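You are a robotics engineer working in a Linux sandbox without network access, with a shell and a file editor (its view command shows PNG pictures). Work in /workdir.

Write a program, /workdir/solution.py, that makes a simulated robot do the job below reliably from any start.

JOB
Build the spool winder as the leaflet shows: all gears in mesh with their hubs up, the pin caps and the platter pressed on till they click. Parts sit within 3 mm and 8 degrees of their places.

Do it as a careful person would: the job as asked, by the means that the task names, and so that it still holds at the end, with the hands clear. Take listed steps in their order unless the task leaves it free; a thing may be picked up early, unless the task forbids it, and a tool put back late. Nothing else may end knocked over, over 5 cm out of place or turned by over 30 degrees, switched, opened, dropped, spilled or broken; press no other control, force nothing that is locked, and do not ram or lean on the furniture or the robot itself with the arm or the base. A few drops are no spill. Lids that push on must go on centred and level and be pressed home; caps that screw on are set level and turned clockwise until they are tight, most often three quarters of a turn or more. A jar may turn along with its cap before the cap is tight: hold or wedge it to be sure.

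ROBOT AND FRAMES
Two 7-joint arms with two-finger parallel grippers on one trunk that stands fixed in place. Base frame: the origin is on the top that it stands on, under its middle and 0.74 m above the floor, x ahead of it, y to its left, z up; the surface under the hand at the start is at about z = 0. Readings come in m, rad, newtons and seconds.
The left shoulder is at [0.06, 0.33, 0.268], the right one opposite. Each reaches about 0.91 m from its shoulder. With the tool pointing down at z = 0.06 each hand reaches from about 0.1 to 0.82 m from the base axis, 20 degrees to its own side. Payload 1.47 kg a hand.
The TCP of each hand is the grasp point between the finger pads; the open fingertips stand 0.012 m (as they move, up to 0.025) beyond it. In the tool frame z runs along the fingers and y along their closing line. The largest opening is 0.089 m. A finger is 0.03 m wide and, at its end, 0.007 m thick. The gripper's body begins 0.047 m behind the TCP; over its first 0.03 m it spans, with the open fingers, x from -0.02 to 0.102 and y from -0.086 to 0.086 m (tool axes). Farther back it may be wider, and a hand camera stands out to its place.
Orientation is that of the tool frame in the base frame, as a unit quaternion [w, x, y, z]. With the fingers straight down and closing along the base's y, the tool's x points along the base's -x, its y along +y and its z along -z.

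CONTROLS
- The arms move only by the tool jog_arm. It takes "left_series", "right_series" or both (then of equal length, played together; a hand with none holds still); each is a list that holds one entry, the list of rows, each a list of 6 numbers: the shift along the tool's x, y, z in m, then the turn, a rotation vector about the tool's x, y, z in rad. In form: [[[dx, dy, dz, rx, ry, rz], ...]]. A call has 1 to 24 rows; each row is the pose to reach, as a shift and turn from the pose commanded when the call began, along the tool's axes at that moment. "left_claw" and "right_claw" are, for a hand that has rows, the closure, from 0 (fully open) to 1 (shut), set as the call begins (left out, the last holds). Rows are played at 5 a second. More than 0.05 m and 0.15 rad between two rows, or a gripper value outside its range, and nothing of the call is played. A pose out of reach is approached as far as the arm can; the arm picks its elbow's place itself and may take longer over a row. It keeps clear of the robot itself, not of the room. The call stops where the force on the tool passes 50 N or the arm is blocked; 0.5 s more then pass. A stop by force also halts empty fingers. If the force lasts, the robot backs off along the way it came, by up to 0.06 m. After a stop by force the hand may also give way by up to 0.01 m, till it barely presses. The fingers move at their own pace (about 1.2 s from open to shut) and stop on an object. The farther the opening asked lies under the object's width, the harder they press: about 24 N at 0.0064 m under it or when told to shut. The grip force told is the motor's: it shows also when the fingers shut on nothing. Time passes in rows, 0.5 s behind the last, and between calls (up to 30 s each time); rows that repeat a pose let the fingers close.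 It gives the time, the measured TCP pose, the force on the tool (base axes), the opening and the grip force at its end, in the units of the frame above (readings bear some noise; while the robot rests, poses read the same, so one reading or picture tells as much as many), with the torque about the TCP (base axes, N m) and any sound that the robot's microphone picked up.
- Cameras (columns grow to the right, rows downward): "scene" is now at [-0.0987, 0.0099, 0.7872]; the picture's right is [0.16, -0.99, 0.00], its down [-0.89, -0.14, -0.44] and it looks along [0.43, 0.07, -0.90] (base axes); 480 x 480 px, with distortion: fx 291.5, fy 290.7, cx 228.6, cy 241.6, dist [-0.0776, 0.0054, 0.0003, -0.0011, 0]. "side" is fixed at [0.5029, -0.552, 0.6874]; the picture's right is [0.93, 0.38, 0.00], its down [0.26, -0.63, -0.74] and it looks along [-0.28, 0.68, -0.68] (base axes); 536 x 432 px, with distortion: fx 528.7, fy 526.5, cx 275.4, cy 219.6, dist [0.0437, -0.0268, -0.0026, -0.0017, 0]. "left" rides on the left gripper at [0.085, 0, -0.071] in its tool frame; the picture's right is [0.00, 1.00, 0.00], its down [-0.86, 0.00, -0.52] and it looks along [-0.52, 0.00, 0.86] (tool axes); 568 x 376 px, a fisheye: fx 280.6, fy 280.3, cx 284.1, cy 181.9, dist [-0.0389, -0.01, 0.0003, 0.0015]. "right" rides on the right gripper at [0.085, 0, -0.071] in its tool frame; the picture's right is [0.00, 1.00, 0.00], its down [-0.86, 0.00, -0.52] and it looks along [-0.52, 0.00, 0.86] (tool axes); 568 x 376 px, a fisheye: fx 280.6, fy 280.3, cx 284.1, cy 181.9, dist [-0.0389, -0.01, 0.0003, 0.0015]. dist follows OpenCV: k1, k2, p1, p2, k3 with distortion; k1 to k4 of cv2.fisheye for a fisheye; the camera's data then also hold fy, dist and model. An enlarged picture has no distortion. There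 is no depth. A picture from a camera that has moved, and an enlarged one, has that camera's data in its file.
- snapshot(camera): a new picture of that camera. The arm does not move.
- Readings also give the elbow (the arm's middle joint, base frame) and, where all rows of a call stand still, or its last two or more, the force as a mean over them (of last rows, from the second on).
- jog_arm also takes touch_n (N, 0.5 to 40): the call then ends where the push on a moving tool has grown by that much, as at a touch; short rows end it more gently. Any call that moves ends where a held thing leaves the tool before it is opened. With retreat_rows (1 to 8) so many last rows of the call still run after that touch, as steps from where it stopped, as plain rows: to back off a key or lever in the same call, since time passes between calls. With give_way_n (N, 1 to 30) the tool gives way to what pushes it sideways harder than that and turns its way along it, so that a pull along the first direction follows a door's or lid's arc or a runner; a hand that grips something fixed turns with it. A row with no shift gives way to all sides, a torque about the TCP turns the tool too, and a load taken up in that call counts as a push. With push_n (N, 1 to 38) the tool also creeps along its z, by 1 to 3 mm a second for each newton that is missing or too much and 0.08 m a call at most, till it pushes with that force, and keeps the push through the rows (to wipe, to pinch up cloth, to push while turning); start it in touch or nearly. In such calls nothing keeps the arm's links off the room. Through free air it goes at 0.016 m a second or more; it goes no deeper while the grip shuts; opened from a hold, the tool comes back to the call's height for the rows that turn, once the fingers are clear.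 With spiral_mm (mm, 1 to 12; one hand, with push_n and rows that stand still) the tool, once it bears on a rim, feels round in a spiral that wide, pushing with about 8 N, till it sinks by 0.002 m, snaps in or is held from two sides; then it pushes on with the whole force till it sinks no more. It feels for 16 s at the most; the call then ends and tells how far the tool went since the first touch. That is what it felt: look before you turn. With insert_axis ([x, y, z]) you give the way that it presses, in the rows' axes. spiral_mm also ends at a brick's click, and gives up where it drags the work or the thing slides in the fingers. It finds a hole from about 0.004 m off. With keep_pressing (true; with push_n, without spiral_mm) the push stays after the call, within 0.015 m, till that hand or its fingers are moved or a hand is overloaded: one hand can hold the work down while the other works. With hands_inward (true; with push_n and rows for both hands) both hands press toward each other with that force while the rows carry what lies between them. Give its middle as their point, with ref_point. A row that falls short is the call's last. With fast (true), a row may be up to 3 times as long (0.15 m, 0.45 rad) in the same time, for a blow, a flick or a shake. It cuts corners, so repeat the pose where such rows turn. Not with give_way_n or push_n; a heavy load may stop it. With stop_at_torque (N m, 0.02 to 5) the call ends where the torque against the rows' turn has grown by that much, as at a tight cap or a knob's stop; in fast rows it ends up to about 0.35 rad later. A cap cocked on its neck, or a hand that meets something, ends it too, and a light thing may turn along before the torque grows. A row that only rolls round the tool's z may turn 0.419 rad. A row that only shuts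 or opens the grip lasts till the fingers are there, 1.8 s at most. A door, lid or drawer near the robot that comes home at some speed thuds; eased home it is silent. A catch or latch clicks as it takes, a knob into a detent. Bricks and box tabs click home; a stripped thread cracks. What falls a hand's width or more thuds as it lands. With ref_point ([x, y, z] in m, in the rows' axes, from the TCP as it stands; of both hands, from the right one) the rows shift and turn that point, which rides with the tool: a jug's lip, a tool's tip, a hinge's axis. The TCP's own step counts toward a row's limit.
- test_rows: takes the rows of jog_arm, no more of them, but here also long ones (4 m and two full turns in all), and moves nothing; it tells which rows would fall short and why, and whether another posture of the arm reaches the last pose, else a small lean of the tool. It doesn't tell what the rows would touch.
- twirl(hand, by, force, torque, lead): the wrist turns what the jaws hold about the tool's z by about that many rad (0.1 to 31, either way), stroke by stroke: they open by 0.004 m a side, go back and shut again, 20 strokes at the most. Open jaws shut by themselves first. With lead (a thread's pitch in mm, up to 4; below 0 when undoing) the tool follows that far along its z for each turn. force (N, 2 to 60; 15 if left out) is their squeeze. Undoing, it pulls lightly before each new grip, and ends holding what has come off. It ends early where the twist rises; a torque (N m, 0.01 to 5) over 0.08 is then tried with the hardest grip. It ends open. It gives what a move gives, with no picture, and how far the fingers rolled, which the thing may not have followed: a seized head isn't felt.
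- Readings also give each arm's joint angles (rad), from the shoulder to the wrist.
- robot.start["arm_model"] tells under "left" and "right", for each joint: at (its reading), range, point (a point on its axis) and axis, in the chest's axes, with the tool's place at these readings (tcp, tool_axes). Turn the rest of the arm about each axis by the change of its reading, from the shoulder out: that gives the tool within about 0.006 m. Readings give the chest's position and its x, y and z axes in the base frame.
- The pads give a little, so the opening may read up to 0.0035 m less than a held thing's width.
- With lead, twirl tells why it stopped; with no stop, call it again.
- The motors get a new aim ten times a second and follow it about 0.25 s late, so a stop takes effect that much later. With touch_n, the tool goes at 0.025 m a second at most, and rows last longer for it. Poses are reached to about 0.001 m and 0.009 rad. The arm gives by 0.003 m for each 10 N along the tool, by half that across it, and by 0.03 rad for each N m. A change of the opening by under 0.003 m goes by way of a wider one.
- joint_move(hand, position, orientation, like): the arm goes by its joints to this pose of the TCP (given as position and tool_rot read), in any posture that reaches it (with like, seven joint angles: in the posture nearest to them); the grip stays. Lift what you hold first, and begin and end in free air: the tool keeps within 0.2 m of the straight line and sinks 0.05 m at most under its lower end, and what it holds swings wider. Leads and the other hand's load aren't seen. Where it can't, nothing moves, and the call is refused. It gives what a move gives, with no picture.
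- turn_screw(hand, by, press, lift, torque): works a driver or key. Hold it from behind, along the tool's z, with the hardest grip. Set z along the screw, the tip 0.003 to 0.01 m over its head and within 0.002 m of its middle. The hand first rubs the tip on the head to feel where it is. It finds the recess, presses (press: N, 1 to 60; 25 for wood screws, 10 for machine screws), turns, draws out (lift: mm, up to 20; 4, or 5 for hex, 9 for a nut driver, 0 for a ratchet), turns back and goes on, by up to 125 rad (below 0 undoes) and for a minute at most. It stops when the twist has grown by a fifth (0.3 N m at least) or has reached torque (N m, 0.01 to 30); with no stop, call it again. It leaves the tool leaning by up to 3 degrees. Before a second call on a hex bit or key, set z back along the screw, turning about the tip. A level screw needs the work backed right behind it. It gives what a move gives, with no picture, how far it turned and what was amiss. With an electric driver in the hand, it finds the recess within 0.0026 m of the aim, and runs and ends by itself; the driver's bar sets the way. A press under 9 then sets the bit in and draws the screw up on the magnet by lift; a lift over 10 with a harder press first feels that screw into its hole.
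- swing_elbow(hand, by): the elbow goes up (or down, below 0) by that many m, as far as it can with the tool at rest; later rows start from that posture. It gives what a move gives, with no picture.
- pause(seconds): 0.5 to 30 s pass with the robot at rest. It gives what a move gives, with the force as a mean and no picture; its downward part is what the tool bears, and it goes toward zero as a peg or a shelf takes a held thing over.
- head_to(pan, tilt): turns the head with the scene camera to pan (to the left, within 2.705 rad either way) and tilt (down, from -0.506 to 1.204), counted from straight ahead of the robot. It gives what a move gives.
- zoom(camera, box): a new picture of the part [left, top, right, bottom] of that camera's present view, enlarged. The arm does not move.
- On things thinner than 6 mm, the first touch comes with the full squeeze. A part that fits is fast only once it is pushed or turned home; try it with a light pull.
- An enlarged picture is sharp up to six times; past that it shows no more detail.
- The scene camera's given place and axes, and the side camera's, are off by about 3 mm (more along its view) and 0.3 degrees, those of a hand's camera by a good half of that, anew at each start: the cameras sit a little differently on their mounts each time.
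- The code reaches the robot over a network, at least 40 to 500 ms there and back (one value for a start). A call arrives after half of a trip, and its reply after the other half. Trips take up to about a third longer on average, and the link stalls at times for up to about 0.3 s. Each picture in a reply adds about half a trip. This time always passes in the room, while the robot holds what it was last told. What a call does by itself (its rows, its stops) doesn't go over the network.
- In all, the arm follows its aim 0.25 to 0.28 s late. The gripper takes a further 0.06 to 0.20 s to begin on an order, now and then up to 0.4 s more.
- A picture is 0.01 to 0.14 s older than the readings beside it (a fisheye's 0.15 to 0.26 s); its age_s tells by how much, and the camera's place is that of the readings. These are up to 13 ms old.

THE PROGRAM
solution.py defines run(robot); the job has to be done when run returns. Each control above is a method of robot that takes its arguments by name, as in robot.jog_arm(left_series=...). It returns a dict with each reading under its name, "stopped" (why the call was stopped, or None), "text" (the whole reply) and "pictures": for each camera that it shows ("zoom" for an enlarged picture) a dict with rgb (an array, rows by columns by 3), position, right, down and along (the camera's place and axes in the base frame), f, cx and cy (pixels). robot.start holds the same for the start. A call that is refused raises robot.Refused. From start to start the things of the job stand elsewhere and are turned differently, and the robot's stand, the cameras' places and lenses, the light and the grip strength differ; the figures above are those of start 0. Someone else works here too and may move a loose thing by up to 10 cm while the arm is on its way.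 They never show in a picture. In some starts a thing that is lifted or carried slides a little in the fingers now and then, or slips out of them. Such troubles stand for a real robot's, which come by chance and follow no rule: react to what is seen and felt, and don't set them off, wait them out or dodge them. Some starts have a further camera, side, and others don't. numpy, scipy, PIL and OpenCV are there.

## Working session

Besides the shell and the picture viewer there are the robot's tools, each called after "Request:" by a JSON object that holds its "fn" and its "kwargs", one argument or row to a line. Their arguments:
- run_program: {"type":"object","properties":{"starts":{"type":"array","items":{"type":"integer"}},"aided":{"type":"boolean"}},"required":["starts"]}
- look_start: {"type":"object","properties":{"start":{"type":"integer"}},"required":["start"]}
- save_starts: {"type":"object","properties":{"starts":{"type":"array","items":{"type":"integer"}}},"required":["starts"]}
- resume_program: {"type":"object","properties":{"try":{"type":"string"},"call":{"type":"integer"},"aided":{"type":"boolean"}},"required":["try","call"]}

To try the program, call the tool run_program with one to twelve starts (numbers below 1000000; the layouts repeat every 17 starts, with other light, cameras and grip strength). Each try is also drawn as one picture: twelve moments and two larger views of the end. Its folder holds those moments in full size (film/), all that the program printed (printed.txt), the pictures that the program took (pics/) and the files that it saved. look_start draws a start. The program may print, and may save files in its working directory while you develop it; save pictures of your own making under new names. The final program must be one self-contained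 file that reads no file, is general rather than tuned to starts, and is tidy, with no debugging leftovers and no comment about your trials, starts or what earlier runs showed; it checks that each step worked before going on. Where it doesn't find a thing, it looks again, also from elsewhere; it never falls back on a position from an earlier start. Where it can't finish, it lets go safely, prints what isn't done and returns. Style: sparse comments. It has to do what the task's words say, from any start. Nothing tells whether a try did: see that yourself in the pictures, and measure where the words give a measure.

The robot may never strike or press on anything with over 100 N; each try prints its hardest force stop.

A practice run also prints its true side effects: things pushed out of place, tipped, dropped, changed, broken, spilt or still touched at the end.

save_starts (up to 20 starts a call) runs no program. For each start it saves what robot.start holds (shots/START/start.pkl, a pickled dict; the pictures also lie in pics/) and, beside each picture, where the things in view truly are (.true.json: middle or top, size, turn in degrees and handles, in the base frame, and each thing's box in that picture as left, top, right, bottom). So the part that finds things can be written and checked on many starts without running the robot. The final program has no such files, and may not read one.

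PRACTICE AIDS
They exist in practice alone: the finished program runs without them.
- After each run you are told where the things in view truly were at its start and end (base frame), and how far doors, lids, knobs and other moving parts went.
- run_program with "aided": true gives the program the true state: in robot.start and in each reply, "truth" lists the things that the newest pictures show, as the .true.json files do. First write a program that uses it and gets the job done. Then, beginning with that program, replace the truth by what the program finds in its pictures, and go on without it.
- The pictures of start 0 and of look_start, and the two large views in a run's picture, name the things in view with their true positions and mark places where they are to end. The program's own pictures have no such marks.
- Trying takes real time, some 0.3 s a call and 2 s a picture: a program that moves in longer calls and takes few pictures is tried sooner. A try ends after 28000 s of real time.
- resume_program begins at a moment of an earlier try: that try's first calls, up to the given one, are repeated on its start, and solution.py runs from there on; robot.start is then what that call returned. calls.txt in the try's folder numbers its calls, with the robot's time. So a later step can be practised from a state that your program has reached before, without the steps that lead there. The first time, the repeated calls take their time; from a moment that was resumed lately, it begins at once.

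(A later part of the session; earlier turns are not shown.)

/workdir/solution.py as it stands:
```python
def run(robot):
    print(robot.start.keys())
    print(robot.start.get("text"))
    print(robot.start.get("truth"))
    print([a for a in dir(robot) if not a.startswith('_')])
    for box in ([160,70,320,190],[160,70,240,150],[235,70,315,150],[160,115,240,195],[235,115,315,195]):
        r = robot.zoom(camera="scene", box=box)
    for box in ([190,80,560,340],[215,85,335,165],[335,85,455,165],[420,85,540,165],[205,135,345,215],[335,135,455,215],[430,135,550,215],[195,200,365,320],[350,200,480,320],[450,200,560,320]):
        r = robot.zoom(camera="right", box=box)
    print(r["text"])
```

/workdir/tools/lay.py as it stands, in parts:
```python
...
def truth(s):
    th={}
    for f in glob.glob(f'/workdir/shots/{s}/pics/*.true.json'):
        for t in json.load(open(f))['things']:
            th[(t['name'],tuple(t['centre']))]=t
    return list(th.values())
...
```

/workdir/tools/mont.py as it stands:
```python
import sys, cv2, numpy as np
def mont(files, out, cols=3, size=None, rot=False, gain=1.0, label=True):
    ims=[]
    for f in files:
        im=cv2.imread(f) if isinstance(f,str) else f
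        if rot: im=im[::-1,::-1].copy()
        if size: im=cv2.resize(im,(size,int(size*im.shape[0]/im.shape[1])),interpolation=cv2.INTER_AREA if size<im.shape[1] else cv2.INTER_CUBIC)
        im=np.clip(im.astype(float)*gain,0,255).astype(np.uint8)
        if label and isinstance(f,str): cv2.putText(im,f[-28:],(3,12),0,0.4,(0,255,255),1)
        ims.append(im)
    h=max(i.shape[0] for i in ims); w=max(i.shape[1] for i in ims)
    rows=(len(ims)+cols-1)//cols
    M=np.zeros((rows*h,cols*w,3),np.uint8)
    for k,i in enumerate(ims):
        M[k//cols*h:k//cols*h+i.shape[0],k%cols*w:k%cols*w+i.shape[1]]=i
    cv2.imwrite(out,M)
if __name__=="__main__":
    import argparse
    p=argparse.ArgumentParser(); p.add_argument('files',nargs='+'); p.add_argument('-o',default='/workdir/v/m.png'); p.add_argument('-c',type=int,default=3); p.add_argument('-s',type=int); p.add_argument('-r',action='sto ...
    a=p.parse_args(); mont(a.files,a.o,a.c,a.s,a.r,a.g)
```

View /workdir/v/a.png

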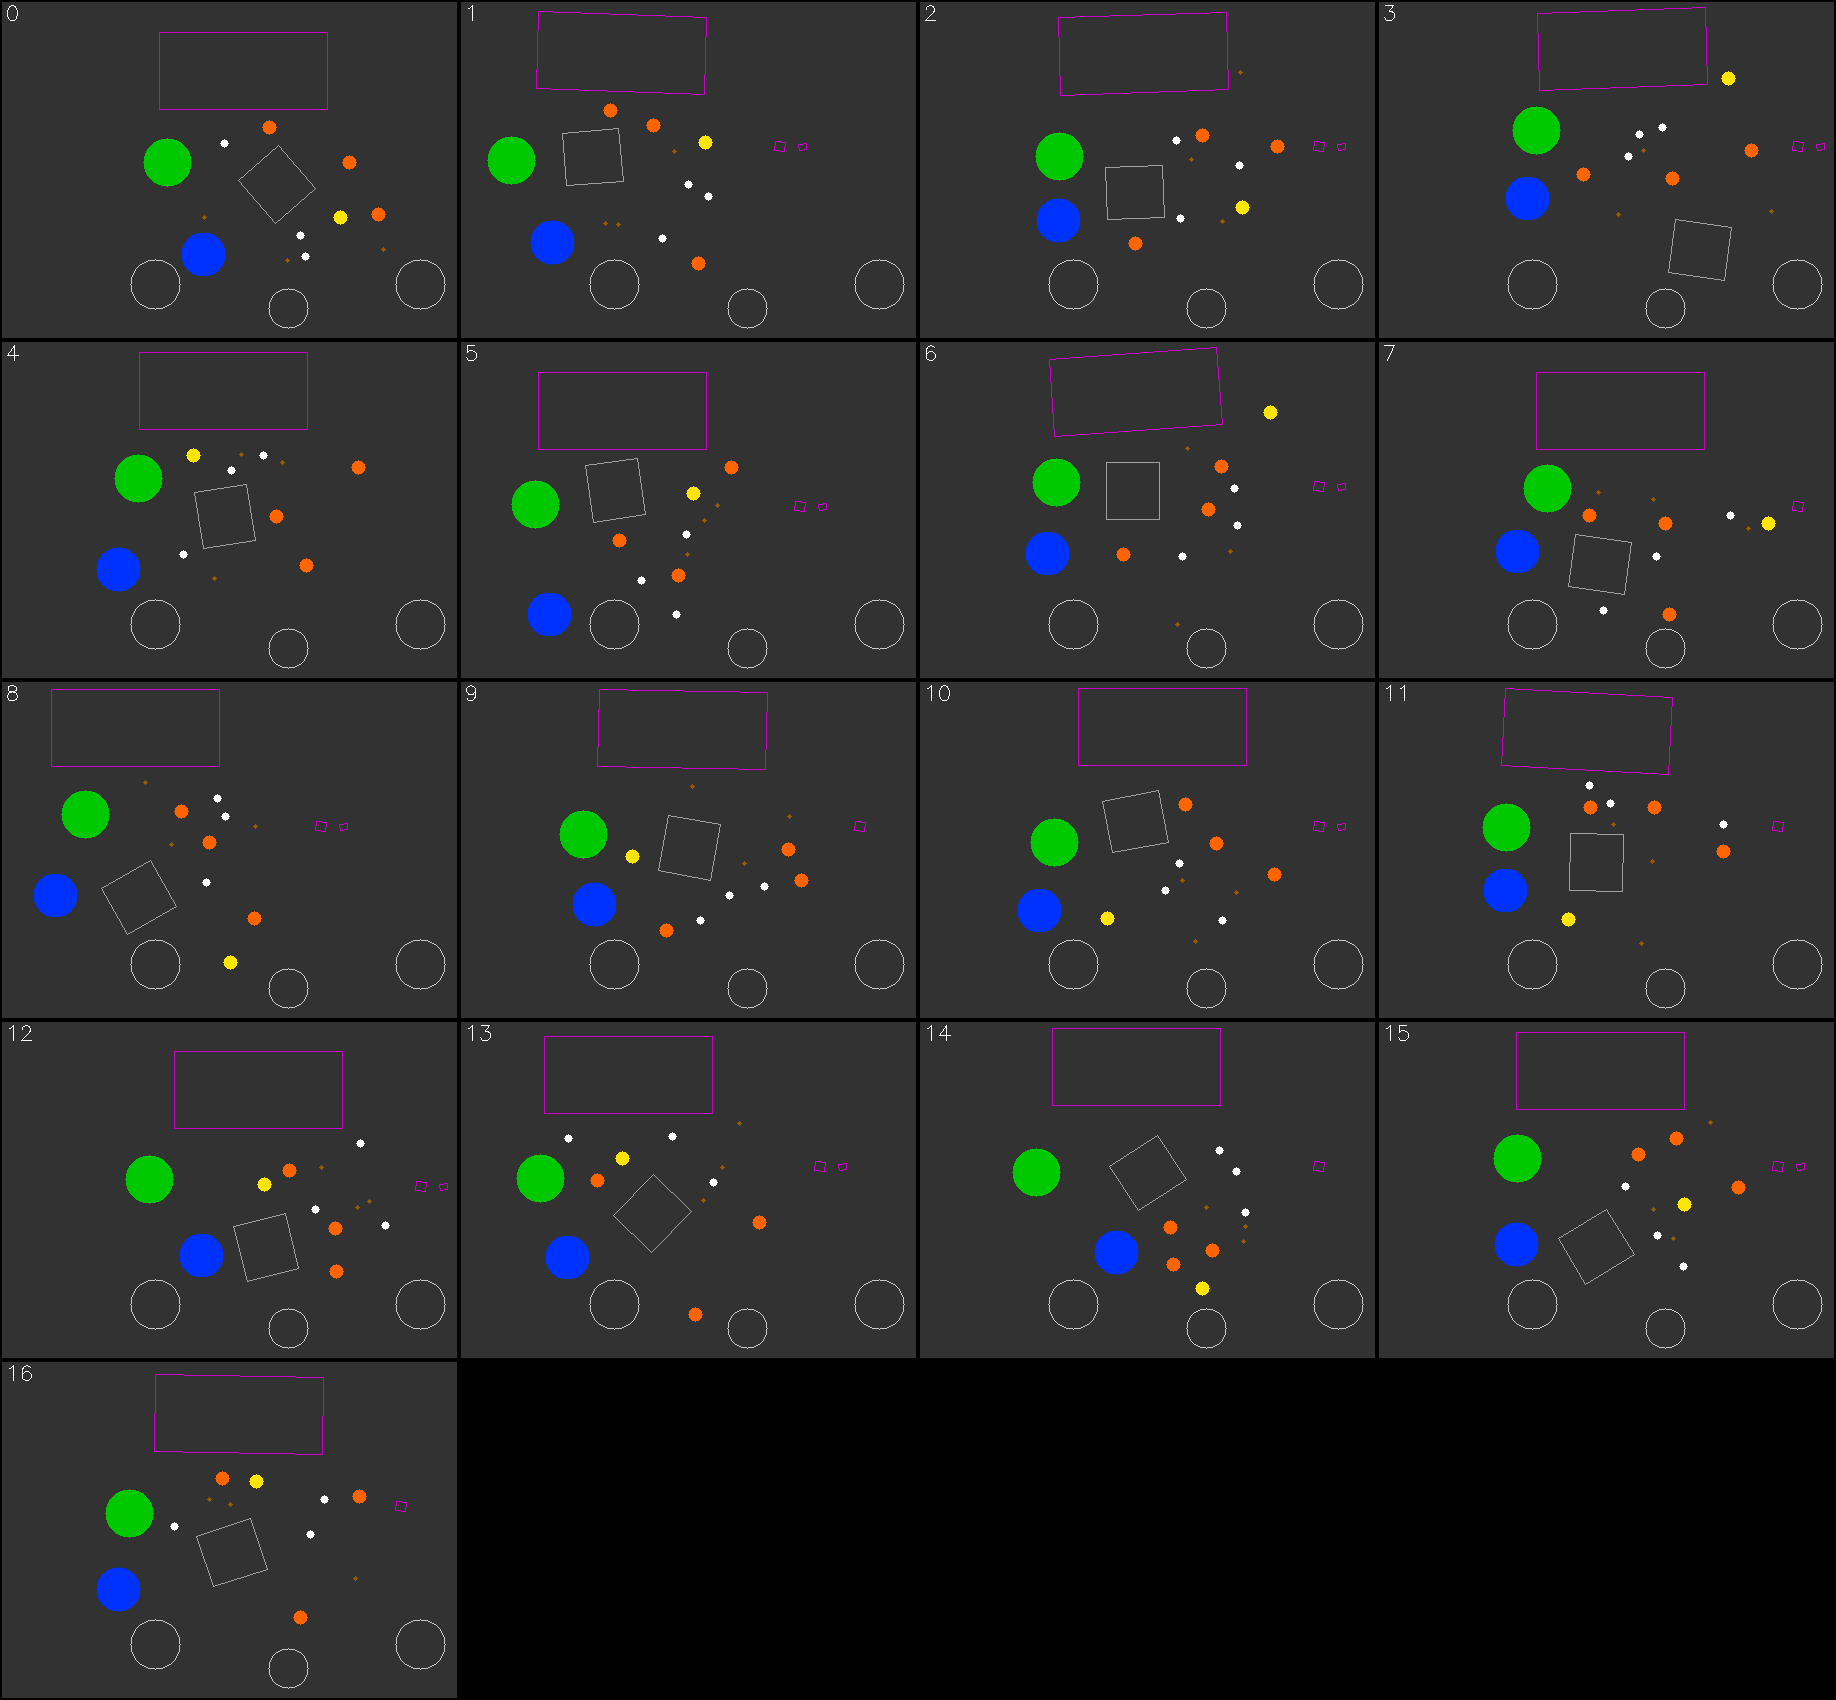

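Request:
{"fn": "look_start", "kwargs": {
  "start": 3
}}

```text
time_s: 0.0
left_position: [0.3871, 0.254, 0.3672]
left_tool_rot: [0.0, 0.0, 1.0, 0.0]
left_contact_force: [0.3, -0.2, -0.1]
left_ft_torque: [0.0, -0.02, -0.04]
left_gripper_width: 0.0891
left_finger_force: 0.0
left_joint angles: [0.344, -0.473, -0.084, 2.089, -0.038, 1.524, -2.871]
left_elbow: [-0.0204, 0.3637, 0.5545]
right_position: [0.4479, -0.1168, 0.2867]
right_tool_rot: [0.0, 0.0, 1.0, 0.0]
right_contact_force: [0.1, 0.1, -0.4]
right_ft_torque: [0.02, -0.01, 0.01]
right_gripper_width: 0.0888
right_finger_force: 0.0
right_joint angles: [0.646, -0.122, -0.136, 2.004, -0.017, 1.258, -2.625]
right_elbow: [0.0773, -0.326, 0.5661]
chest position: [0.0001, -0.0002, 0.268]
chest axes: [[1.0, 0.0, 0.0], [0.0, 1.0, 0.0], [0.0, 0.0, 1.0]]
head pan, tilt: [0.211, 1.009]
pictures: runs/003_start3/pics/000_scene.png, runs/003_start3/pics/000_right.png, runs/003_start3/pics/000_left.png, runs/003_start3/pics/000_side.png
```

```bash
cd /workdir; python3 tools/mont.py runs/003_start3/pics/000_{scene,side}.png shots/{3,7,14,8}/pics/000_side.png -c 2 -g 1.3 -s 700 -o v/a.png
```

```text
(no output)
```

View /workdir/v/a.png

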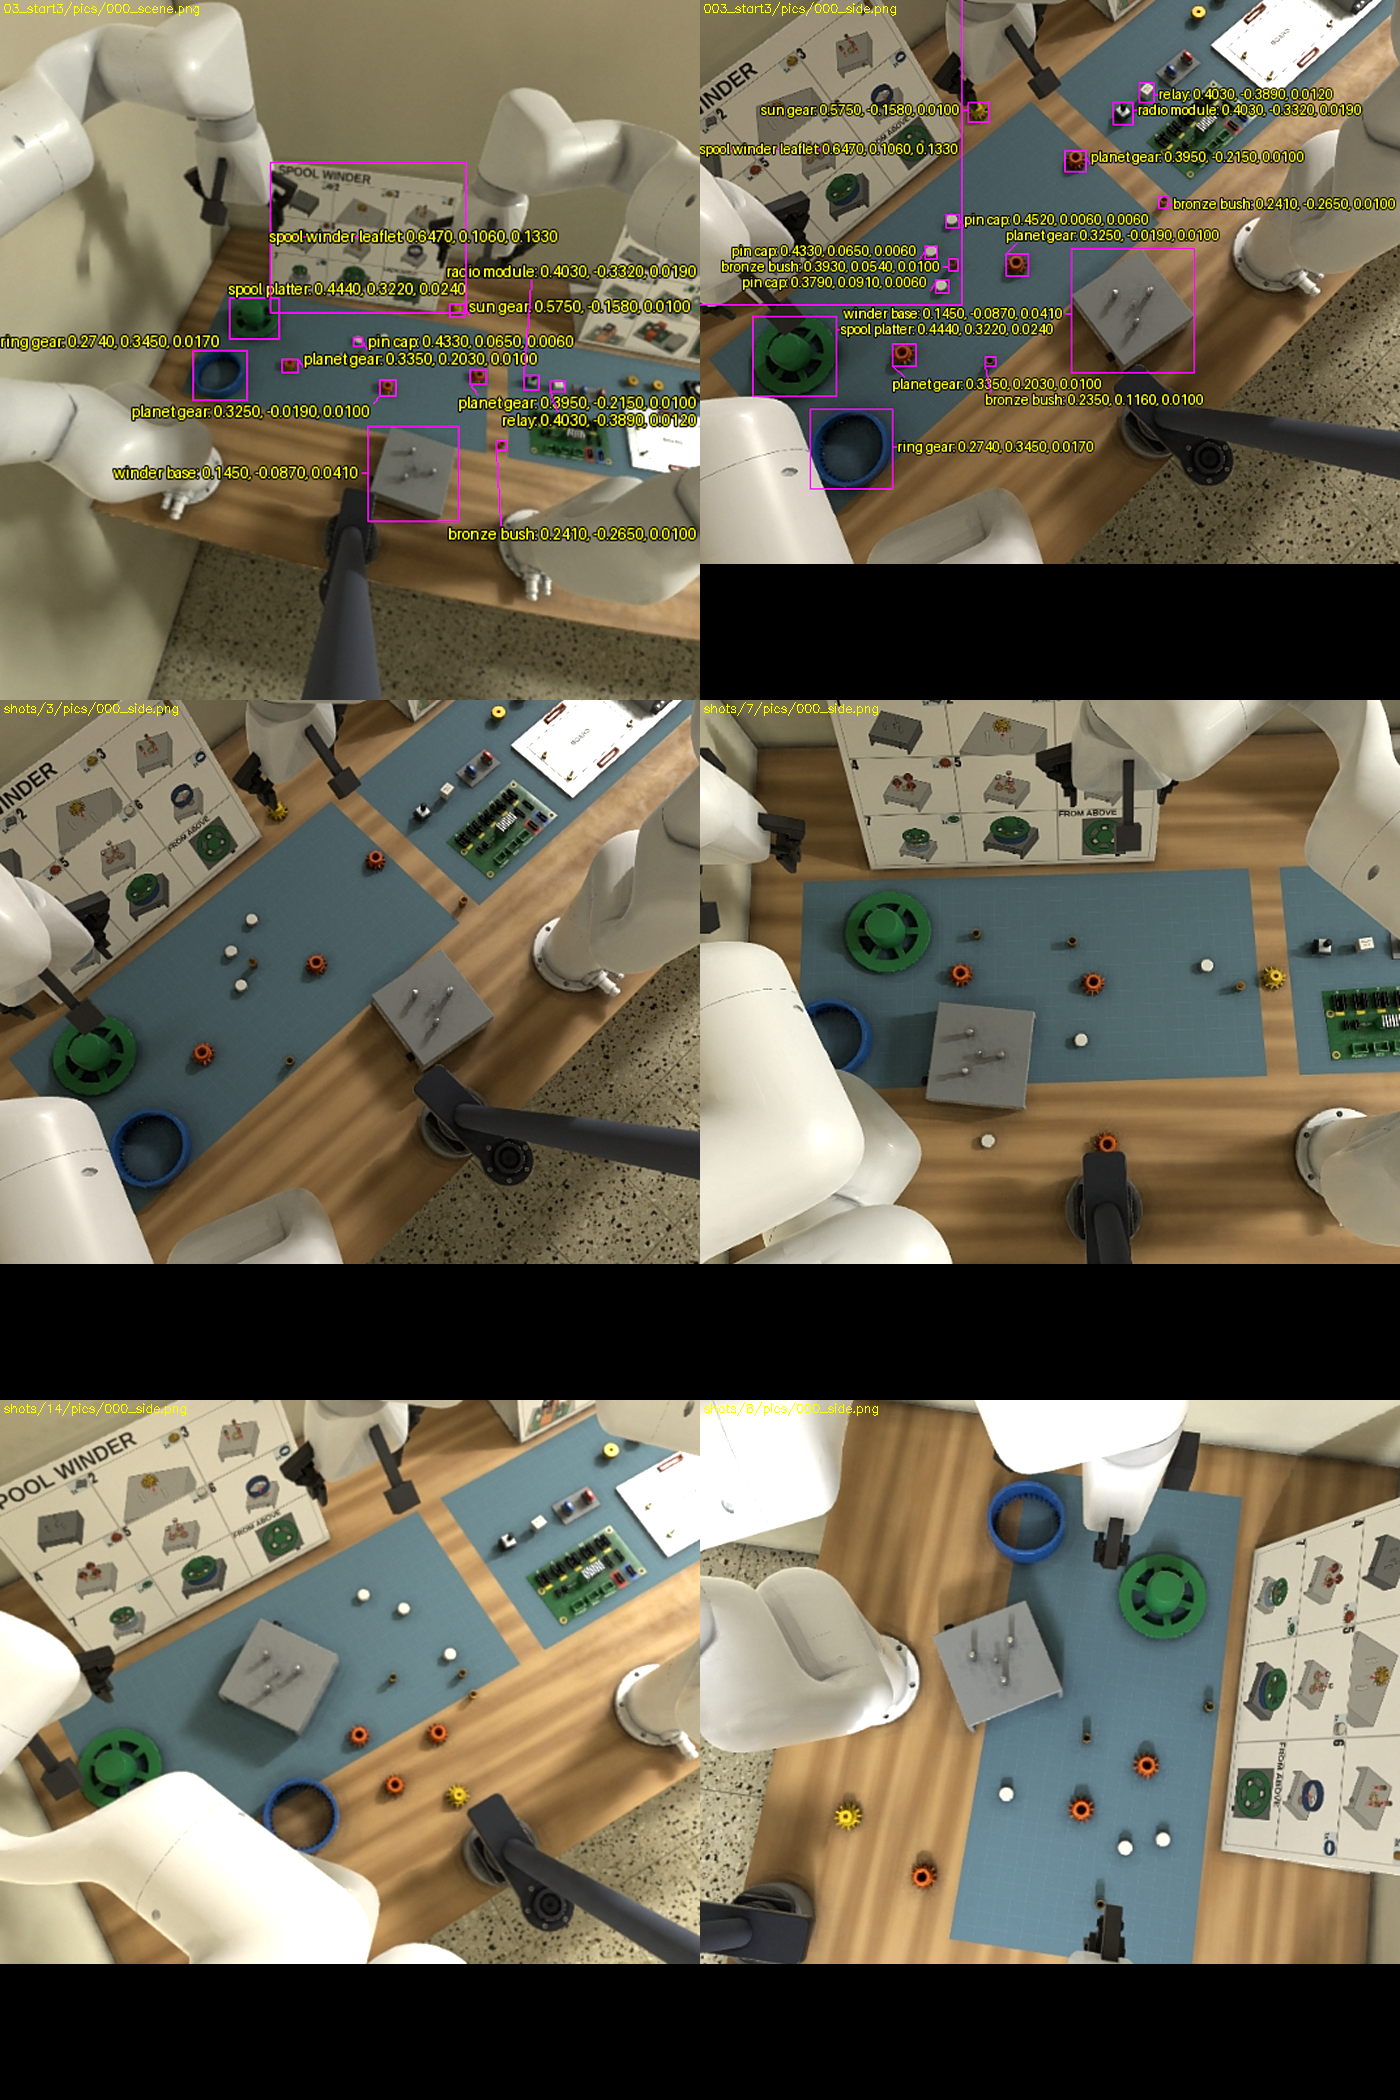

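```bash
cd /workdir
mkdir -p exp; cat > exp/lib0.py <<'EOF'
import numpy as np, cv2, pickle, time
from scipy.spatial.transform import Rotation as Rot

def down(yaw):
    c, s = np.cos(yaw), np.sin(yaw)
    return np.array([[-c, -s, 0], [-s, c, 0], [0, 0, -1.0]])

class H:
    def __init__(s, robot, side):
        s.robot, s.side, s.r = robot, side, robot.start
        s.sync()
    def pose(s):
        q = s.r[s.side + "_tool_rot"]
        return np.array(s.r[s.side + "_position"]), Rot.from_quat([*q[1:], q[0]]).as_matrix()
    def sync(s):
        s.p, s.R = s.pose()
    def rows(s, p, R, step=0.04, turn=0.14):
        d = s.R.T @ (np.array(p) - s.p); w = Rot.from_matrix(s.R.T @ R).as_rotvec()
        n = int(max(1, np.ceil(np.linalg.norm(d) / step), np.ceil(np.linalg.norm(w) / turn)))
        return [[*(d * k / n), *(w * k / n)] for k in range(1, n + 1)]
    def go(s, p, R=None, claw=None, step=0.04, hold=0, say=False, **kw):
        R = s.R if R is None else R
        rows = s.rows(p, R, step); rows += [rows[-1]] * hold
        kw[s.side + "_series"] = [[[float(v) for v in r] for r in rows]]
        if claw is not None: kw[s.side + "_claw"] = claw
        s.r = s.robot.jog_arm(**kw)
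        s.p, s.R = np.array(p, float), R
        pm, Rm = s.pose()
        print("go t=%.1f" % s.r["time_s"], s.side, np.round(p, 4), "err mm", np.round((pm - s.p) * 1e3, 1), "rot", np.round(Rot.from_matrix(R.T @ Rm).as_rotvec(), 3), "F", s.r[s.side + "_contact_force"], "T", s.r[s.side + "_ft_torque"], "w", s.r[s.side + "_gripper_width"], s.r[s.side + "_finger_force"], s.r["stopped"])
        if say: print(s.r["text"], list(s.r.keys()), list(s.r.get("pictures", {}).keys()))
        if s.r["stopped"] or "push_n" in kw: s.sync()
        return s.r
    def cam(s):
        p, R = s.pose()
        a = np.radians(31.2)
        C = R @ np.array([[0, 1, 0], [-np.cos(a), 0, -np.sin(a)], [-np.sin(a), 0, np.cos(a)]]).T
        return p + R @ [0.085, 0, -0.071], C
    def zoom(s, pt, half):
        c, C = s.cam()
        v = C.T @ (np.array(pt) - c)
        r = np.hypot(v[0], v[1]); th = np.arctan2(r, v[2]); td = th * (1 - 0.0389 * th**2 - 0.01 * th**4)
        u = np.array([284.1, 181.9]) + 280.5 * td * v[:2] / max(r, 1e-9)
        h = 280.5 * half / np.linalg.norm(v)
        box = [int(max(0, u[0] - h)), int(max(0, u[1] - h)), int(min(568, u[0] + h)), int(min(376, u[1] + h))]
        r = s.robot.zoom(camera=s.side, box=box)
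        return r
def things(robot, name):
    return [t for t in robot.start["truth"] if t["name"] == name]
EOF
cat exp/lib0.py > solution.py; cat >> solution.py <<'EOF'
def run(robot):
    L = H(robot, "left"); R = H(robot, "right")
    R.go([0.35, -0.45, 0.3], down(0), say=True)
    b = np.array(things(robot, "winder base")[0]["centre"])
    print(robot.test_rows(left_series=[L.rows([0.13, 0.21, 0.03], down(0), 1, 1)]))
    print(robot.test_rows(left_series=[L.rows([0.085, 0.0, 0.03], down(0), .1, 1)]))
    print(robot.test_rows(left_series=[L.rows([0.3, 0.0, 0.03], down(0), .1, 1)]))
    for yaw in (0, -1.5):
        L.go([b[0], b[1], 0.12], down(yaw), hold=1)
        r = L.zoom([b[0], b[1], 0.06], 0.05); print(r["text"], r.keys(), {k: v for k, v in r["pictures"]["zoom"].items() if k != "rgb"})
        L.zoom([b[0], b[1], 0.06], 0.02)
    robot.snapshot(camera="left")
    for n, z, half in (("sun gear", 0.05, 0.024), ("planet gear", 0.05, 0.024), ("bronze bush", 0.05, 0.02), ("pin cap", 0.04, 0.02), ("ring gear", 0.08, 0.07), ("spool platter", 0.09, 0.075)):
        t = max(things(robot, n), key=lambda t: -abs(t["centre"][0] - 0.38))
        c = np.array(t["centre"]); print(t)
        L.go([L.p[0], L.p[1], 0.15])
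        L.go([c[0] - 0.0, c[1], 0.15], down(-0.7))
        L.go([c[0], c[1], z], hold=1)
        L.zoom(c, half)
        L.go([c[0] + 0.075 * np.cos(.7), c[1] - 0.075 * np.sin(.7), z + 0.03], hold=1)
        L.go(L.p, down(-0.7) @ Rot.from_rotvec([0, 0.3, 0]).as_matrix(), hold=1)
        L.zoom(c, half)
        L.go([L.p[0], L.p[1], 0.15], down(-0.7))
EOF
```

```text
(no output)
```

Request:
{"fn": "run_program", "kwargs": {
  "starts": [11],
  "aided": true
}}

```text
start 11: the program ran to its end; ended at 64 s after 59 calls; force stops 0; side effects: none; picture: runs/004_start11/film.png
truly, at the start (base frame, m): winder base middle [0.314, 0.171, 0.041], turned 89.0 degrees; sun gear middle [0.171, 0.241, 0.01], turned -162.0 degrees; bronze bush middle [0.316, 0.031, 0.01], turned -164.0 degrees; planet gear middle [0.451, 0.185, 0.01], turned -77.0 degrees; bronze bush middle [0.408, 0.128, 0.01], turned -88.0 degrees; planet gear middle [0.452, 0.027, 0.01], turned -140.0 degrees; bronze bush middle [0.112, 0.059, 0.01], turned 177.0 degrees; planet gear middle [0.342, -0.147, 0.01], turned 72.0 degrees; ring gear middle [0.243, 0.399, 0.017], turned 9.0 degrees; pin cap middle [0.409, -0.145, 0.006], turned -97.0 degrees; pin cap middle [0.506, 0.189, 0.006], turned 162.0 degrees; pin cap middle [0.461, 0.136, 0.006], turned -49.0 degrees; spool platter middle [0.402, 0.396, 0.024], turned 96.0 degrees; spool winder leaflet middle [0.641, 0.195, 0.133], turned -93.0 degrees; radio module middle [0.403, -0.282, 0.019], turned -96.0 degrees
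truly, at the end (base frame, m): winder base middle [0.314, 0.171, 0.041], turned 89.0 degrees; sun gear middle [0.171, 0.241, 0.01], turned -162.0 degrees; bronze bush middle [0.316, 0.031, 0.01], turned -164.0 degrees; planet gear middle [0.451, 0.185, 0.01], turned -77.0 degrees; bronze bush middle [0.408, 0.128, 0.01], turned -88.0 degrees; planet gear middle [0.452, 0.027, 0.01], turned -140.0 degrees; bronze bush middle [0.112, 0.059, 0.01], turned 177.0 degrees; planet gear middle [0.342, -0.147, 0.01], turned 72.0 degrees; ring gear middle [0.243, 0.399, 0.017], turned 9.0 degrees; pin cap middle [0.409, -0.145, 0.006], turned -97.0 degrees; pin cap middle [0.506, 0.189, 0.006], turned 162.0 degrees; pin cap middle [0.461, 0.136, 0.006], turned -49.0 degrees; spool platter middle [0.402, 0.396, 0.024], turned 96.0 degrees; spool winder leaflet middle [0.641, 0.195, 0.133], turned -93.0 degrees; blade fuse middle [0.403, -0.439, 0.014], turned -90.0 degrees; blade fuse middle [0.403, -0.399, 0.014], turned -90.0 degrees
] err mm [-38.4 -52.3  93. ] rot [ 0.003 -0.078  0.148] F [-0.7, -0.2, 0.4] T [0.01, 0.0, -0.01] w 0.0889 0.0 None
go t=42.4 left [ 0.4664 -0.1933  0.07  ] err mm [-38.3 -50.3  92.8] rot [-0.031 -0.204  0.141] F [0.0, -0.3, 0.2] T [0.0, -0.01, -0.02] w 0.0889 0.0 None
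go t=44.1 left [ 0.4664 -0.1933  0.15  ] err mm [-50.7 -38.5  91.4] rot [ 0.013 -0.203  0.145] F [-0.3, 0.3, 0.0] T [0.0, 0.0, -0.03] w 0.0889 0.1 None
{'name': 'ring gear', 'centre': [0.243, 0.399, 0.017], 'size': [0.108, 0.106, 0.034], 'yaw': 9.0, 'tilt': 0, 'foot_top_z': [0.0, 0.034]}
go t=44.9 left [ 0.4664 -0.1933  0.15  ] err mm [-50.7 -38.7  91.2] rot [ 0.011 -0.203  0.144] F [0.5, -0.9, -0.5] T [-0.01, 0.0, -0.01] w 0.0889 0.1 None
go t=49.2 left [0.243 0.399 0.15 ] err mm [ 42.8 -20.6 -20.4] rot [ 0.013 -0.203  0.145] F [-0.5, -0.1, 0.4] T [0.0, 0.01, 0.03] w 0.0889 0.0 None
go t=50.8 left [0.243 0.399 0.08 ] err mm [ 51.9 -31.  -19.7] rot [ 0.017 -0.205  0.145] F [-0.3, -0.7, 0.0] T [0.0, -0.04, -0.03] w 0.0889 0.1 None
go t=52.3 left [0.3004 0.3507 0.11  ] err mm [ 41.3 -33.6  -4.9] rot [ 0.016 -0.202  0.147] F [0.1, -0.4, 0.3] T [0.04, 0.0, 0.01] w 0.0889 0.0 None
go t=53.7 left [0.3004 0.3507 0.11  ] err mm [ 42.  -33.3  -5.4] rot [-0.034 -0.203  0.142] F [-0.3, 0.6, 0.4] T [-0.01, -0.04, -0.02] w 0.0889 0.1 None
go t=55.0 left [0.3004 0.3507 0.15  ] err mm [ 36.4 -27.9  -5.8] rot [ 0.014 -0.201  0.144] F [0.2, 0.0, 0.0] T [-0.01, 0.02, -0.03] w 0.0889 0.1 None
{'name': 'spool platter', 'centre': [0.402, 0.396, 0.024], 'size': [0.122, 0.122, 0.048], 'yaw': 96.0, 'tilt': 0, 'foot_top_z': [0.0, 0.048]}
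go t=55.8 left [0.3004 0.3507 0.15  ] err mm [ 35.9 -27.6  -6.3] rot [ 0.015 -0.199  0.144] F [0.3, 0.3, 0.1] T [0.04, 0.04, -0.01] w 0.0889 0.0 None
go t=57.7 left [0.402 0.396 0.15 ] err mm [ 41.9 -43.5   4.9] rot [ 0.014 -0.201  0.147] F [-0.4, 0.2, 0.1] T [0.0, 0.02, 0.03] w 0.0889 0.1 None
go t=59.7 left [0.402 0.396 0.09 ] err mm [ 48.8 -50.4   6.7] rot [ 0.014 -0.201  0.147] F [-0.6, 0.1, -0.1] T [0.05, -0.01, -0.03] w 0.0889 0.1 None
go t=61.2 left [0.4594 0.3477 0.12  ] err mm [ 36.5 -51.8  21.2] rot [ 0.014 -0.201  0.147] F [-0.4, 0.5, 0.2] T [0.01, 0.0, -0.03] w 0.0889 0.0 None
go t=62.6 left [0.4594 0.3477 0.12  ] err mm [ 36.9 -52.6  20.3] rot [-0.031 -0.202  0.143] F [0.1, 0.4, 0.8] T [0.02, -0.01, 0.01] w 0.0889 0.0 None
go t=64.0 left [0.4594 0.3477 0.15  ] err mm [ 33.1 -49.1  19.1] rot [ 0.012 -0.201  0.142] F [-0.3, 1.1, 1.0] T [0.02, 0.01, 0.05] w 0.0889 0.1 None
```

```bash
cd /workdir; d=$(ls -d runs/* | tail -1); cat $d/printed.txt | head -c 7000; ls $d/pics | grep png | tr '\n' ' '
```

```text
go t=3.1 right [ 0.35 -0.45  0.3 ] err mm [-0.6  1.1  0.3] rot [-0.002  0.     0.   ] F [0.2, 0.3, 0.0] T [-0.01, -0.01, 0.04] w 0.0887 0.0 None
time_s: 3.1
left_position: [0.4592, 0.4042, 0.3546]
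left_tool_rot: [0.0, 0.0, 1.0, 0.0]
left_contact_force: [-0.2, 0.5, 0.3]
left_ft_torque: [-0.01, 0.01, 0.01]
left_gripper_width: 0.0889
left_finger_force: 0.0
left_joint angles: [-1.002, -0.326, 0.679, 1.927, 0.204, 1.475, 2.772]
left_elbow: [0.0567, 0.2671, 0.557]
right_position: [0.3494, -0.4489, 0.3003]
right_tool_rot: [0.0, 0.0, 1.0, 0.001]
right_contact_force: [0.2, 0.3, 0.0]
right_ft_torque: [-0.01, -0.01, 0.04]
right_gripper_width: 0.0887
right_finger_force: 0.0
right_joint angles: [0.546, -0.784, -0.663, 2.327, -0.449, 1.491, -3.061]
right_elbow: [-0.0751, -0.4473, 0.5031]
right joints allow a turn about the tool's z of: [6.283, -0.873]
chest position: [-0.0, -0.0, 0.2679]
chest axes: [[1.0, -0.0001, 0.0], [0.0001, 1.0, 0.0], [0.0, 0.0, 1.0]]
head pan, tilt: [0.335, 1.07] ['stopped', 'text', 'time_s', 'left_position', 'left_tool_rot', 'left_contact_force', 'left_ft_torque', 'left_gripper_width', 'left_finger_force', 'left_joint angles', 'left_elbow', 'right_position', 'right_tool_rot', 'right_contact_force', 'right_ft_torque', 'right_gripper_width', 'right_finger_force', 'right_joint angles', 'right_elbow', "right joints allow a turn about the tool's z of", 'chest position', 'chest axes', 'head pan, tilt', 'truth', 'pictures'] []
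{'stopped': None, 'text': "left hand would fall short: row 1 (row 1: the arm would meet the robot's body; short by 0.159 m and 0.0 rad; no clear posture reaches the last pose from here; it does with the tool turned by [0.192, 0.192, 0.0] rad about the base axes)", 'left hand would fall short': "row 1 (row 1: the arm would meet the robot's body; short by 0.159 m and 0.0 rad; no clear posture reaches the last pose from here; it does with the tool turned by [0.192, 0.192, 0.0] rad about the base axes)", 'truth': [{'name': 'winder base', 'centre': [0.314, 0.171, 0.041], 'size': [0.132, 0.142, 0.081], 'yaw': 89.0, 'tilt': 0, 'foot_top_z': [0.0, 0.081]}, {'name': 'sun gear', 'centre': [0.171, 0.241, 0.01], 'size': [0.034, 0.034, 0.019], 'yaw': -162.0, 'tilt': 0, 'foot_top_z': [0.0, 0.019]}, {'name': 'bronze bush', 'centre': [0.316, 0.031, 0.01], 'size': [0.012, 0.011, 0.02], 'yaw': -164.0, 'tilt': 0, 'foot_top_z': [0.0, 0.02]}, {'name': 'planet gear', 'centre': [0.451, 0.185, 0.01], 'size': [0.034, 0.034, 0.019], 'yaw': -77.0, 'tilt': 0, 'foot_top_z': [0.0, 0.019]}, {'name': 'bronze bush', 'centre': [0.408, 0.128, 0.01], 'size': [0.012, 0.011, 0.02], 'yaw': -88.0, 'tilt': 0, 'foot_top_z': [0.0, 0.02]}, {'name': 'planet gear', 'centre': [0.452, 0.027, 0.01], 'size': [0.034, 0.034, 0.019], 'yaw': -140.0, 'tilt': 0, 'foot_top_z': [0.0, 0.019]}, {'name': 'bronze bush', 'centre': [0.112, 0.059, 0.01], 'size': [0.012, 0.011, 0.02], 'yaw': 177.0, 'tilt': 0, 'foot_top_z': [0.0, 0.02]}, {'name': 'planet gear', 'centre': [0.342, -0.147, 0.01], 'size': [0.034, 0.034, 0.019], 'yaw': 72.0, 'tilt': 0, 'foot_top_z': [0.0, 0.019]}, {'name': 'ring gear', 'centre': [0.243, 0.399, 0.017], 'size': [0.108, 0.106, 0.034], 'yaw': 9.0, 'tilt': 0, 'foot_top_z': [0.0, 0.034]}, {'name': 'pin cap', 'centre':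 [0.409, -0.145, 0.006], 'size': [0.018, 0.018, 0.012], 'yaw': -97.0, 'tilt': 0, 'foot_top_z': [0.0, 0.012]}, {'name': 'pin cap', 'centre': [0.506, 0.189, 0.006], 'size': [0.018, 0.018, 0.012], 'yaw': 162.0, 'tilt': 0, 'foot_top_z': [0.0, 0.012]}, {'name': 'pin cap', 'centre': [0.461, 0.136, 0.006], 'size': [0.018, 0.018, 0.012], 'yaw': -49.0, 'tilt': 0, 'foot_top_z': [0.0, 0.012]}, {'name': 'spool platter', 'centre': [0.402, 0.396, 0.024], 'size': [0.122, 0.122, 0.048], 'yaw': 96.0, 'tilt': 0, 'foot_top_z': [0.0, 0.048]}, {'name': 'blade fuse', 'centre': [0.403, -0.439, 0.014], 'size': [0.005, 0.019, 0.019], 'yaw': -90.0, 'tilt': 0, 'foot_top_z': [0.005, 0.024]}, {'name': 'blade fuse', 'centre': [0.403, -0.399, 0.014], 'size': [0.005, 0.019, 0.019], 'yaw': -90.0, 'tilt': 0, 'foot_top_z': [0.005, 0.024]}, {'name': 'fuse stand', 'centre': [0.403, -0.419, 0.006], 'size': [0.072, 0.04, 0.012], 'yaw': -90.0, 'tilt': 0, 'foot_top_z': [0.0, 0.012]}], 'pictures': {}}
{'stopped': None, 'text': 'left hand would fall short: row 6, 7 (row 6: joint 2, 7 at its end (1 is at the shoulder); short by 0.091 m and 0.0 rad; no clear posture reaches the last pose from here; it does with the tool turned by [-0.367, 0.367, 0.0] rad about the base axes)', 'left hand would fall short': 'row 6, 7 (row 6: joint 2, 7 at its end (1 is at the shoulder); short by 0.091 m and 0.0 rad; no clear posture reaches the last pose from here; it does with the tool turned by [-0.367, 0.367, 0.0] rad about the base axes)', 'truth': [{'name': 'winder base', 'centre': [0.314, 0.171, 0.041], 'size': [0.132, 0.142, 0.081], 'yaw': 89.0, 'tilt': 0, 'foot_top_z': [0.0, 0.081]}, {'name': 'sun gear', 'centre': [0.171, 0.241, 0.01], 'size': [0.034, 0.034, 0.019], 'yaw': -162.0, 'tilt': 0, 'foot_top_z': [0.0, 0.019]}, {'name':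 'bronze bush', 'centre': [0.316, 0.031, 0.01], 'size': [0.012, 0.011, 0.02], 'yaw': -164.0, 'tilt': 0, 'foot_top_z': [0.0, 0.02]}, {'name': 'planet gear', 'centre': [0.451, 0.185, 0.01], 'size': [0.034, 0.034, 0.019], 'yaw': -77.0, 'tilt': 0, 'foot_top_z': [0.0, 0.019]}, {'name': 'bronze bush', 'centre': [0.408, 0.128, 0.01], 'size': [0.012, 0.011, 0.02], 'yaw': -88.0, 'tilt': 0, 'foot_top_z': [0.0, 0.02]}, {'name': 'planet gear', 'centre': [0.452, 0.027, 0.01], 'size': [0.034, 0.034, 0.019], 'yaw': -140.0, 'tilt': 0, 'foot_top_z': [0.0, 0.019]}, {'name': 'bronze bush', 'centre': [0.112, 0.059, 0.01], 'size': [0.012, 0.011, 0.02], 'yaw': 177.0, 'tilt': 0, 'foot_top_z': [0.0, 0.02]}, {'name': 'planet gear', 'centre': [0.342, -0.147, 0.01], 'size': [0.034, 0.034, 0.019], 'yaw': 72.0, 'tilt': 0, 'foot_top_z': [0.0, 0.019]}, {'name': 'ring gear', 'centre': [0.243, 0.399, 0.017], 'size': [0.108, 0.106, 0.034], 'yaw': 9.0, 'tilt': 0, 'foot_top_z': [0.0, 0.034]}, {'name': 'pin cap', 'centre': [0.409, -0.145, 0.006], 'size': [0.018, 0.018, 0.012], 'yaw': -97.0, 'tilt': 0, 'foot_top_z': [0.0, 0.012]}, {'name': 'pin cap', 'centre': [0.506, 0.189, 0.006], 'size': [0.018, 0.018, 0.012], 'yaw': 162.0, 'tilt': 0, 'foot_top_z': [0.0, 0.012]}, {'name': 'pin cap', 'centre': [0.461, 0.136, 0.006], 'size': [0.018, 0.018, 0.012], 'yaw': -49.0, 'tilt': 0, 'foot_top_z': [0.0, 0.012]}, {'name': 'spool platter', 'centre': [0.402, 0.396, 0.024], 'size': [0.122, 0.122, 0.048], 'yaw': 96.0, 'tilt': 0, 'foot_top_z': [0.0, 0.048]}, {'name': 'blade fuse', 'centre': [0.403, -0.439, 0.014], 'size': [0.005, 0.019, 0.019], 'yaw': -90.0, 'tilt': 0, 'foot_top_z': [0.005, 0.024]}, {'name': 'blade fuse', 'centre': [0.403, -0.399, 0.014], 'size': [0.005, 0.019, 0.019], 'yaw': -90.0, 'tilt': 0, 'foot_top_z':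 [0.005, 0.024]}, {'name': 'fuse stand', 'centre': [0.403, -0.419, 0.006], 'size': [0.072, 0.04, 0.012], 'yaw': -90.0, 'tilt': 0, 'foot000_left.png 000_right.png 000_scene.png 000_side.png 007_zoom.png 008_zoom.png 010_zoom.png 011_zoom.png 012_left.png 017_zoom.png 020_zoom.png 026_zoom.png 030_zoom.png 036_zoom.png 039_zoom.png 045_zoom.png 049_zoom.png 055_zoom.png 058_zoom.png 064_zoom.png 068_zoom.png 
```

```bash
cd /workdir; d=runs/004_start11; grep -v truth $d/printed.txt | sed -n 21,70p | cut -c1-220; python3 tools/mont.py $d/pics/0{07,08,10,11}_zoom.png $d/pics/012_left.png $d/pics/0{17,55,64,68}_zoom.png -c 3 -g 1.3 -o v/a.png
```

```text
chest axes: [[1.0, -0.0001, 0.0], [0.0001, 1.0, 0.0], [0.0, 0.0, 1.0]]
go t=6.3 left [0.314 0.171 0.12 ] err mm [-0.1  1.4  0. ] rot [-0.002  0.     0.   ] F [0.5, -0.3, 0.9] T [0.01, -0.06, -0.01] w 0.0889 0.1 None
go t=9.6 left [0.314 0.171 0.12 ] err mm [ 0.   0.2 -0.8] rot [-0.001 -0.001 -0.001] F [0.0, -0.9, 0.4] T [0.0, -0.02, -0.03] w 0.0889 0.0 None
{'name': 'sun gear', 'centre': [0.171, 0.241, 0.01], 'size': [0.034, 0.034, 0.019], 'yaw': -162.0, 'tilt': 0, 'foot_top_z': [0.0, 0.019]}
go t=10.7 left [0.314 0.171 0.15 ] err mm [-0.7  0.   0. ] rot [-0.003 -0.003 -0.003] F [-1.1, 0.4, 0.0] T [0.01, -0.02, 0.02] w 0.0889 0.1 None
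go t=12.5 left [0.171 0.241 0.15 ] err mm [ 26.9 -12.6  -0.9] rot [ 0.003 -0.003  0.147] F [-0.6, -0.3, -0.5] T [0.02, -0.01, -0.03] w 0.0889 0.1 None
go t=13.3 left [0.171 0.241 0.05 ] err mm [ 26.8 -12.4  88.2] rot [-0.001 -0.002  0.145] F [0.5, 0.5, 0.4] T [-0.04, 0.01, 0.0] w 0.0889 0.1 None
go t=14.9 left [0.2284 0.1927 0.08  ] err mm [ 19.9 -20.3  88.5] rot [-0.002  0.001  0.145] F [1.1, 0.1, 0.6] T [-0.03, -0.01, 0.02] w 0.0889 0.2 None
go t=16.4 left [0.2284 0.1927 0.08  ] err mm [ 19.5 -20.1  88.3] rot [-0.041 -0.003  0.14 ] F [0.0, 0.2, -0.2] T [0.01, 0.04, 0.01] w 0.0889 0.0 None
go t=17.7 left [0.2284 0.1927 0.15  ] err mm [ 17.5 -20.1  89.1] rot [-0.002 -0.006  0.147] F [0.2, 0.0, -0.4] T [0.0, 0.01, 0.01] w 0.0889 0.0 None
{'name': 'planet gear', 'centre': [0.342, -0.147, 0.01], 'size': [0.034, 0.034, 0.019], 'yaw': 72.0, 'tilt': 0, 'foot_top_z': [0.0, 0.019]}
go t=18.7 left [0.2284 0.1927 0.15  ] err mm [ 17.6 -20.2  88.8] rot [ 0.001 -0.004  0.147] F [-0.1, 0.5, 0.7] T [0.0, 0.0, 0.01] w 0.0889 0.1 None
go t=21.1 left [ 0.342 -0.147  0.15 ] err mm [-30.5 -33.9  87.4] rot [-0.003 -0.001  0.145] F [0.9, 0.6, 0.4] T [-0.03, 0.04, 0.01] w 0.0889 0.0 None
go t=22.5 left [ 0.342 -0.147  0.05 ] err mm [-31.4 -32.9  86.5] rot [-0.001 -0.002  0.147] F [-0.8, -0.3, -0.5] T [0.0, 0.01, -0.01] w 0.0889 0.0 None
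go t=24.0 left [ 0.3994 -0.1953  0.08  ] err mm [-38.  -41.1  88. ] rot [-0.001 -0.002  0.147] F [1.2, -0.6, -0.7] T [-0.02, -0.02, -0.01] w 0.0889 0.1 None
go t=25.4 left [ 0.3994 -0.1953  0.08  ] err mm [-39.  -41.2  88.5] rot [-0.038 -0.082  0.141] F [0.8, 1.0, 0.9] T [-0.03, 0.01, -0.02] w 0.0889 0.1 None
go t=26.7 left [ 0.3994 -0.1953  0.15  ] err mm [-43.1 -36.3  88. ] rot [ 0.006 -0.077  0.146] F [-0.3, 0.3, -0.6] T [0.01, 0.0, 0.01] w 0.0889 0.0 None
{'name': 'bronze bush', 'centre': [0.408, 0.128, 0.01], 'size': [0.012, 0.011, 0.02], 'yaw': -88.0, 'tilt': 0, 'foot_top_z': [0.0, 0.02]}
go t=27.5 left [ 0.3994 -0.1953  0.15  ] err mm [-43.3 -36.7  87.7] rot [ 0.004 -0.076  0.146] F [-0.4, 0.2, 0.0] T [0.01, 0.02, -0.02] w 0.0889 0.0 None
go t=30.1 left [0.408 0.128 0.15 ] err mm [  4.5 -42.2  70.6] rot [ 0.008 -0.082  0.148] F [0.1, -0.5, 0.3] T [0.01, -0.01, 0.0] w 0.0889 0.0 None
go t=31.4 left [0.408 0.128 0.05 ] err mm [  9.2 -48.2  73.3] rot [ 0.008 -0.082  0.148] F [-0.9, 0.2, -0.6] T [0.02, -0.02, 0.01] w 0.0889 0.1 None
go t=33.0 left [0.4654 0.0797 0.08  ] err mm [ -0.8 -54.1  78.5] rot [ 0.005 -0.081  0.146] F [0.2, 0.5, -0.4] T [-0.01, 0.0, 0.05] w 0.0889 0.0 None
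go t=34.4 left [0.4654 0.0797 0.08  ] err mm [ -0.3 -53.5  78.7] rot [-0.04  -0.079  0.143] F [-0.2, 1.0, -0.7] T [-0.01, -0.01, -0.02] w 0.0889 0.0 None
go t=35.7 left [0.4654 0.0797 0.15  ] err mm [ -3.1 -49.9  78.2] rot [ 0.004 -0.082  0.148] F [0.2, -0.1, -0.5] T [-0.01, -0.01, 0.01] w 0.0889 0.0 None
{'name': 'pin cap', 'centre': [0.409, -0.145, 0.006], 'size': [0.018, 0.018, 0.012], 'yaw': -97.0, 'tilt': 0, 'foot_top_z': [0.0, 0.012]}
go t=36.5 left [0.4654 0.0797 0.15  ] err mm [ -3.2 -49.8  77.8] rot [ 0.005 -0.081  0.148] F [0.5, 0.0, -0.1] T [-0.01, -0.05, -0.01] w 0.0889 0.0 None
go t=38.3 left [ 0.409 -0.145  0.15 ] err mm [-35.9 -39.1  86. ] rot [-0.    -0.077  0.146] F [-1.2, -0.6, -0.1] T [0.04, 0.04, 0.01] w 0.0889 0.2 None
go t=39.7 left [ 0.409 -0.145  0.04 ] err mm [-30.3 -45.9  86. ] rot [ 0.005 -0.081  0.148] F [0.0, -0.4, 0.1] T [0.03, -0.01, -0.02] w 0.0889 0.0 None
go t=41.2 left [ 0.4664 -0.1933  0.07  ] err mm [-38.4 -52.3  93. ] rot [ 0.003 -0.078  0.148] F [-0.7, -0.2, 0.4] T [0.01, 0.0, -0.01] w 0.0889 0.0 None
go t=42.4 left [ 0.4664 -0.1933  0.07  ] err mm [-38.3 -50.3  92.8] rot [-0.031 -0.204  0.141] F [0.0, -0.3, 0.2] T [0.0, -0.01, -0.02] w 0.0889 0.0 None
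go t=44.1 left [ 0.4664 -0.1933  0.15  ] err mm [-50.7 -38.5  91.4] rot [ 0.013 -0.203  0.145] F [-0.3, 0.3, 0.0] T [0.0, 0.0, -0.03] w 0.0889 0.1 None
{'name': 'ring gear', 'centre': [0.243, 0.399, 0.017], 'size': [0.108, 0.106, 0.034], 'yaw': 9.0, 'tilt': 0, 'foot_top_z': [0.0, 0.034]}
go t=44.9 left [ 0.4664 -0.1933  0.15  ] err mm [-50.7 -38.7  91.2] rot [ 0.011 -0.203  0.144] F [0.5, -0.9, -0.5] T [-0.01, 0.0, -0.01] w 0.0889 0.1 None
go t=49.2 left [0.243 0.399 0.15 ] err mm [ 42.8 -20.6 -20.4] rot [ 0.013 -0.203  0.145] F [-0.5, -0.1, 0.4] T [0.0, 0.01, 0.03] w 0.0889 0.0 None
go t=50.8 left [0.243 0.399 0.08 ] err mm [ 51.9 -31.  -19.7] rot [ 0.017 -0.205  0.145] F [-0.3, -0.7, 0.0] T [0.0, -0.04, -0.03] w 0.0889 0.1 None
go t=52.3 left [0.3004 0.3507 0.11  ] err mm [ 41.3 -33.6  -4.9] rot [ 0.016 -0.202  0.147] F [0.1, -0.4, 0.3] T [0.04, 0.0, 0.01] w 0.0889 0.0 None
go t=53.7 left [0.3004 0.3507 0.11  ] err mm [ 42.  -33.3  -5.4] rot [-0.034 -0.203  0.142] F [-0.3, 0.6, 0.4] T [-0.01, -0.04, -0.02] w 0.0889 0.1 None
go t=55.0 left [0.3004 0.3507 0.15  ] err mm [ 36.4 -27.9  -5.8] rot [ 0.014 -0.201  0.144] F [0.2, 0.0, 0.0] T [-0.01, 0.02, -0.03] w 0.0889 0.1 None
{'name': 'spool platter', 'centre': [0.402, 0.396, 0.024], 'size': [0.122, 0.122, 0.048], 'yaw': 96.0, 'tilt': 0, 'foot_top_z': [0.0, 0.048]}
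go t=55.8 left [0.3004 0.3507 0.15  ] err mm [ 35.9 -27.6  -6.3] rot [ 0.015 -0.199  0.144] F [0.3, 0.3, 0.1] T [0.04, 0.04, -0.01] w 0.0889 0.0 None
go t=57.7 left [0.402 0.396 0.15 ] err mm [ 41.9 -43.5   4.9] rot [ 0.014 -0.201  0.147] F [-0.4, 0.2, 0.1] T [0.0, 0.02, 0.03] w 0.0889 0.1 None
go t=59.7 left [0.402 0.396 0.09 ] err mm [ 48.8 -50.4   6.7] rot [ 0.014 -0.201  0.147] F [-0.6, 0.1, -0.1] T [0.05, -0.01, -0.03] w 0.0889 0.1 None
go t=61.2 left [0.4594 0.3477 0.12  ] err mm [ 36.5 -51.8  21.2] rot [ 0.014 -0.201  0.147] F [-0.4, 0.5, 0.2] T [0.01, 0.0, -0.03] w 0.0889 0.0 None
go t=62.6 left [0.4594 0.3477 0.12  ] err mm [ 36.9 -52.6  20.3] rot [-0.031 -0.202  0.143] F [0.1, 0.4, 0.8] T [0.02, -0.01, 0.01] w 0.0889 0.0 None
go t=64.0 left [0.4594 0.3477 0.15  ] err mm [ 33.1 -49.1  19.1] rot [ 0.012 -0.201  0.142] F [-0.3, 1.1, 1.0] T [0.02, 0.01, 0.05] w 0.0889 0.1 None
```

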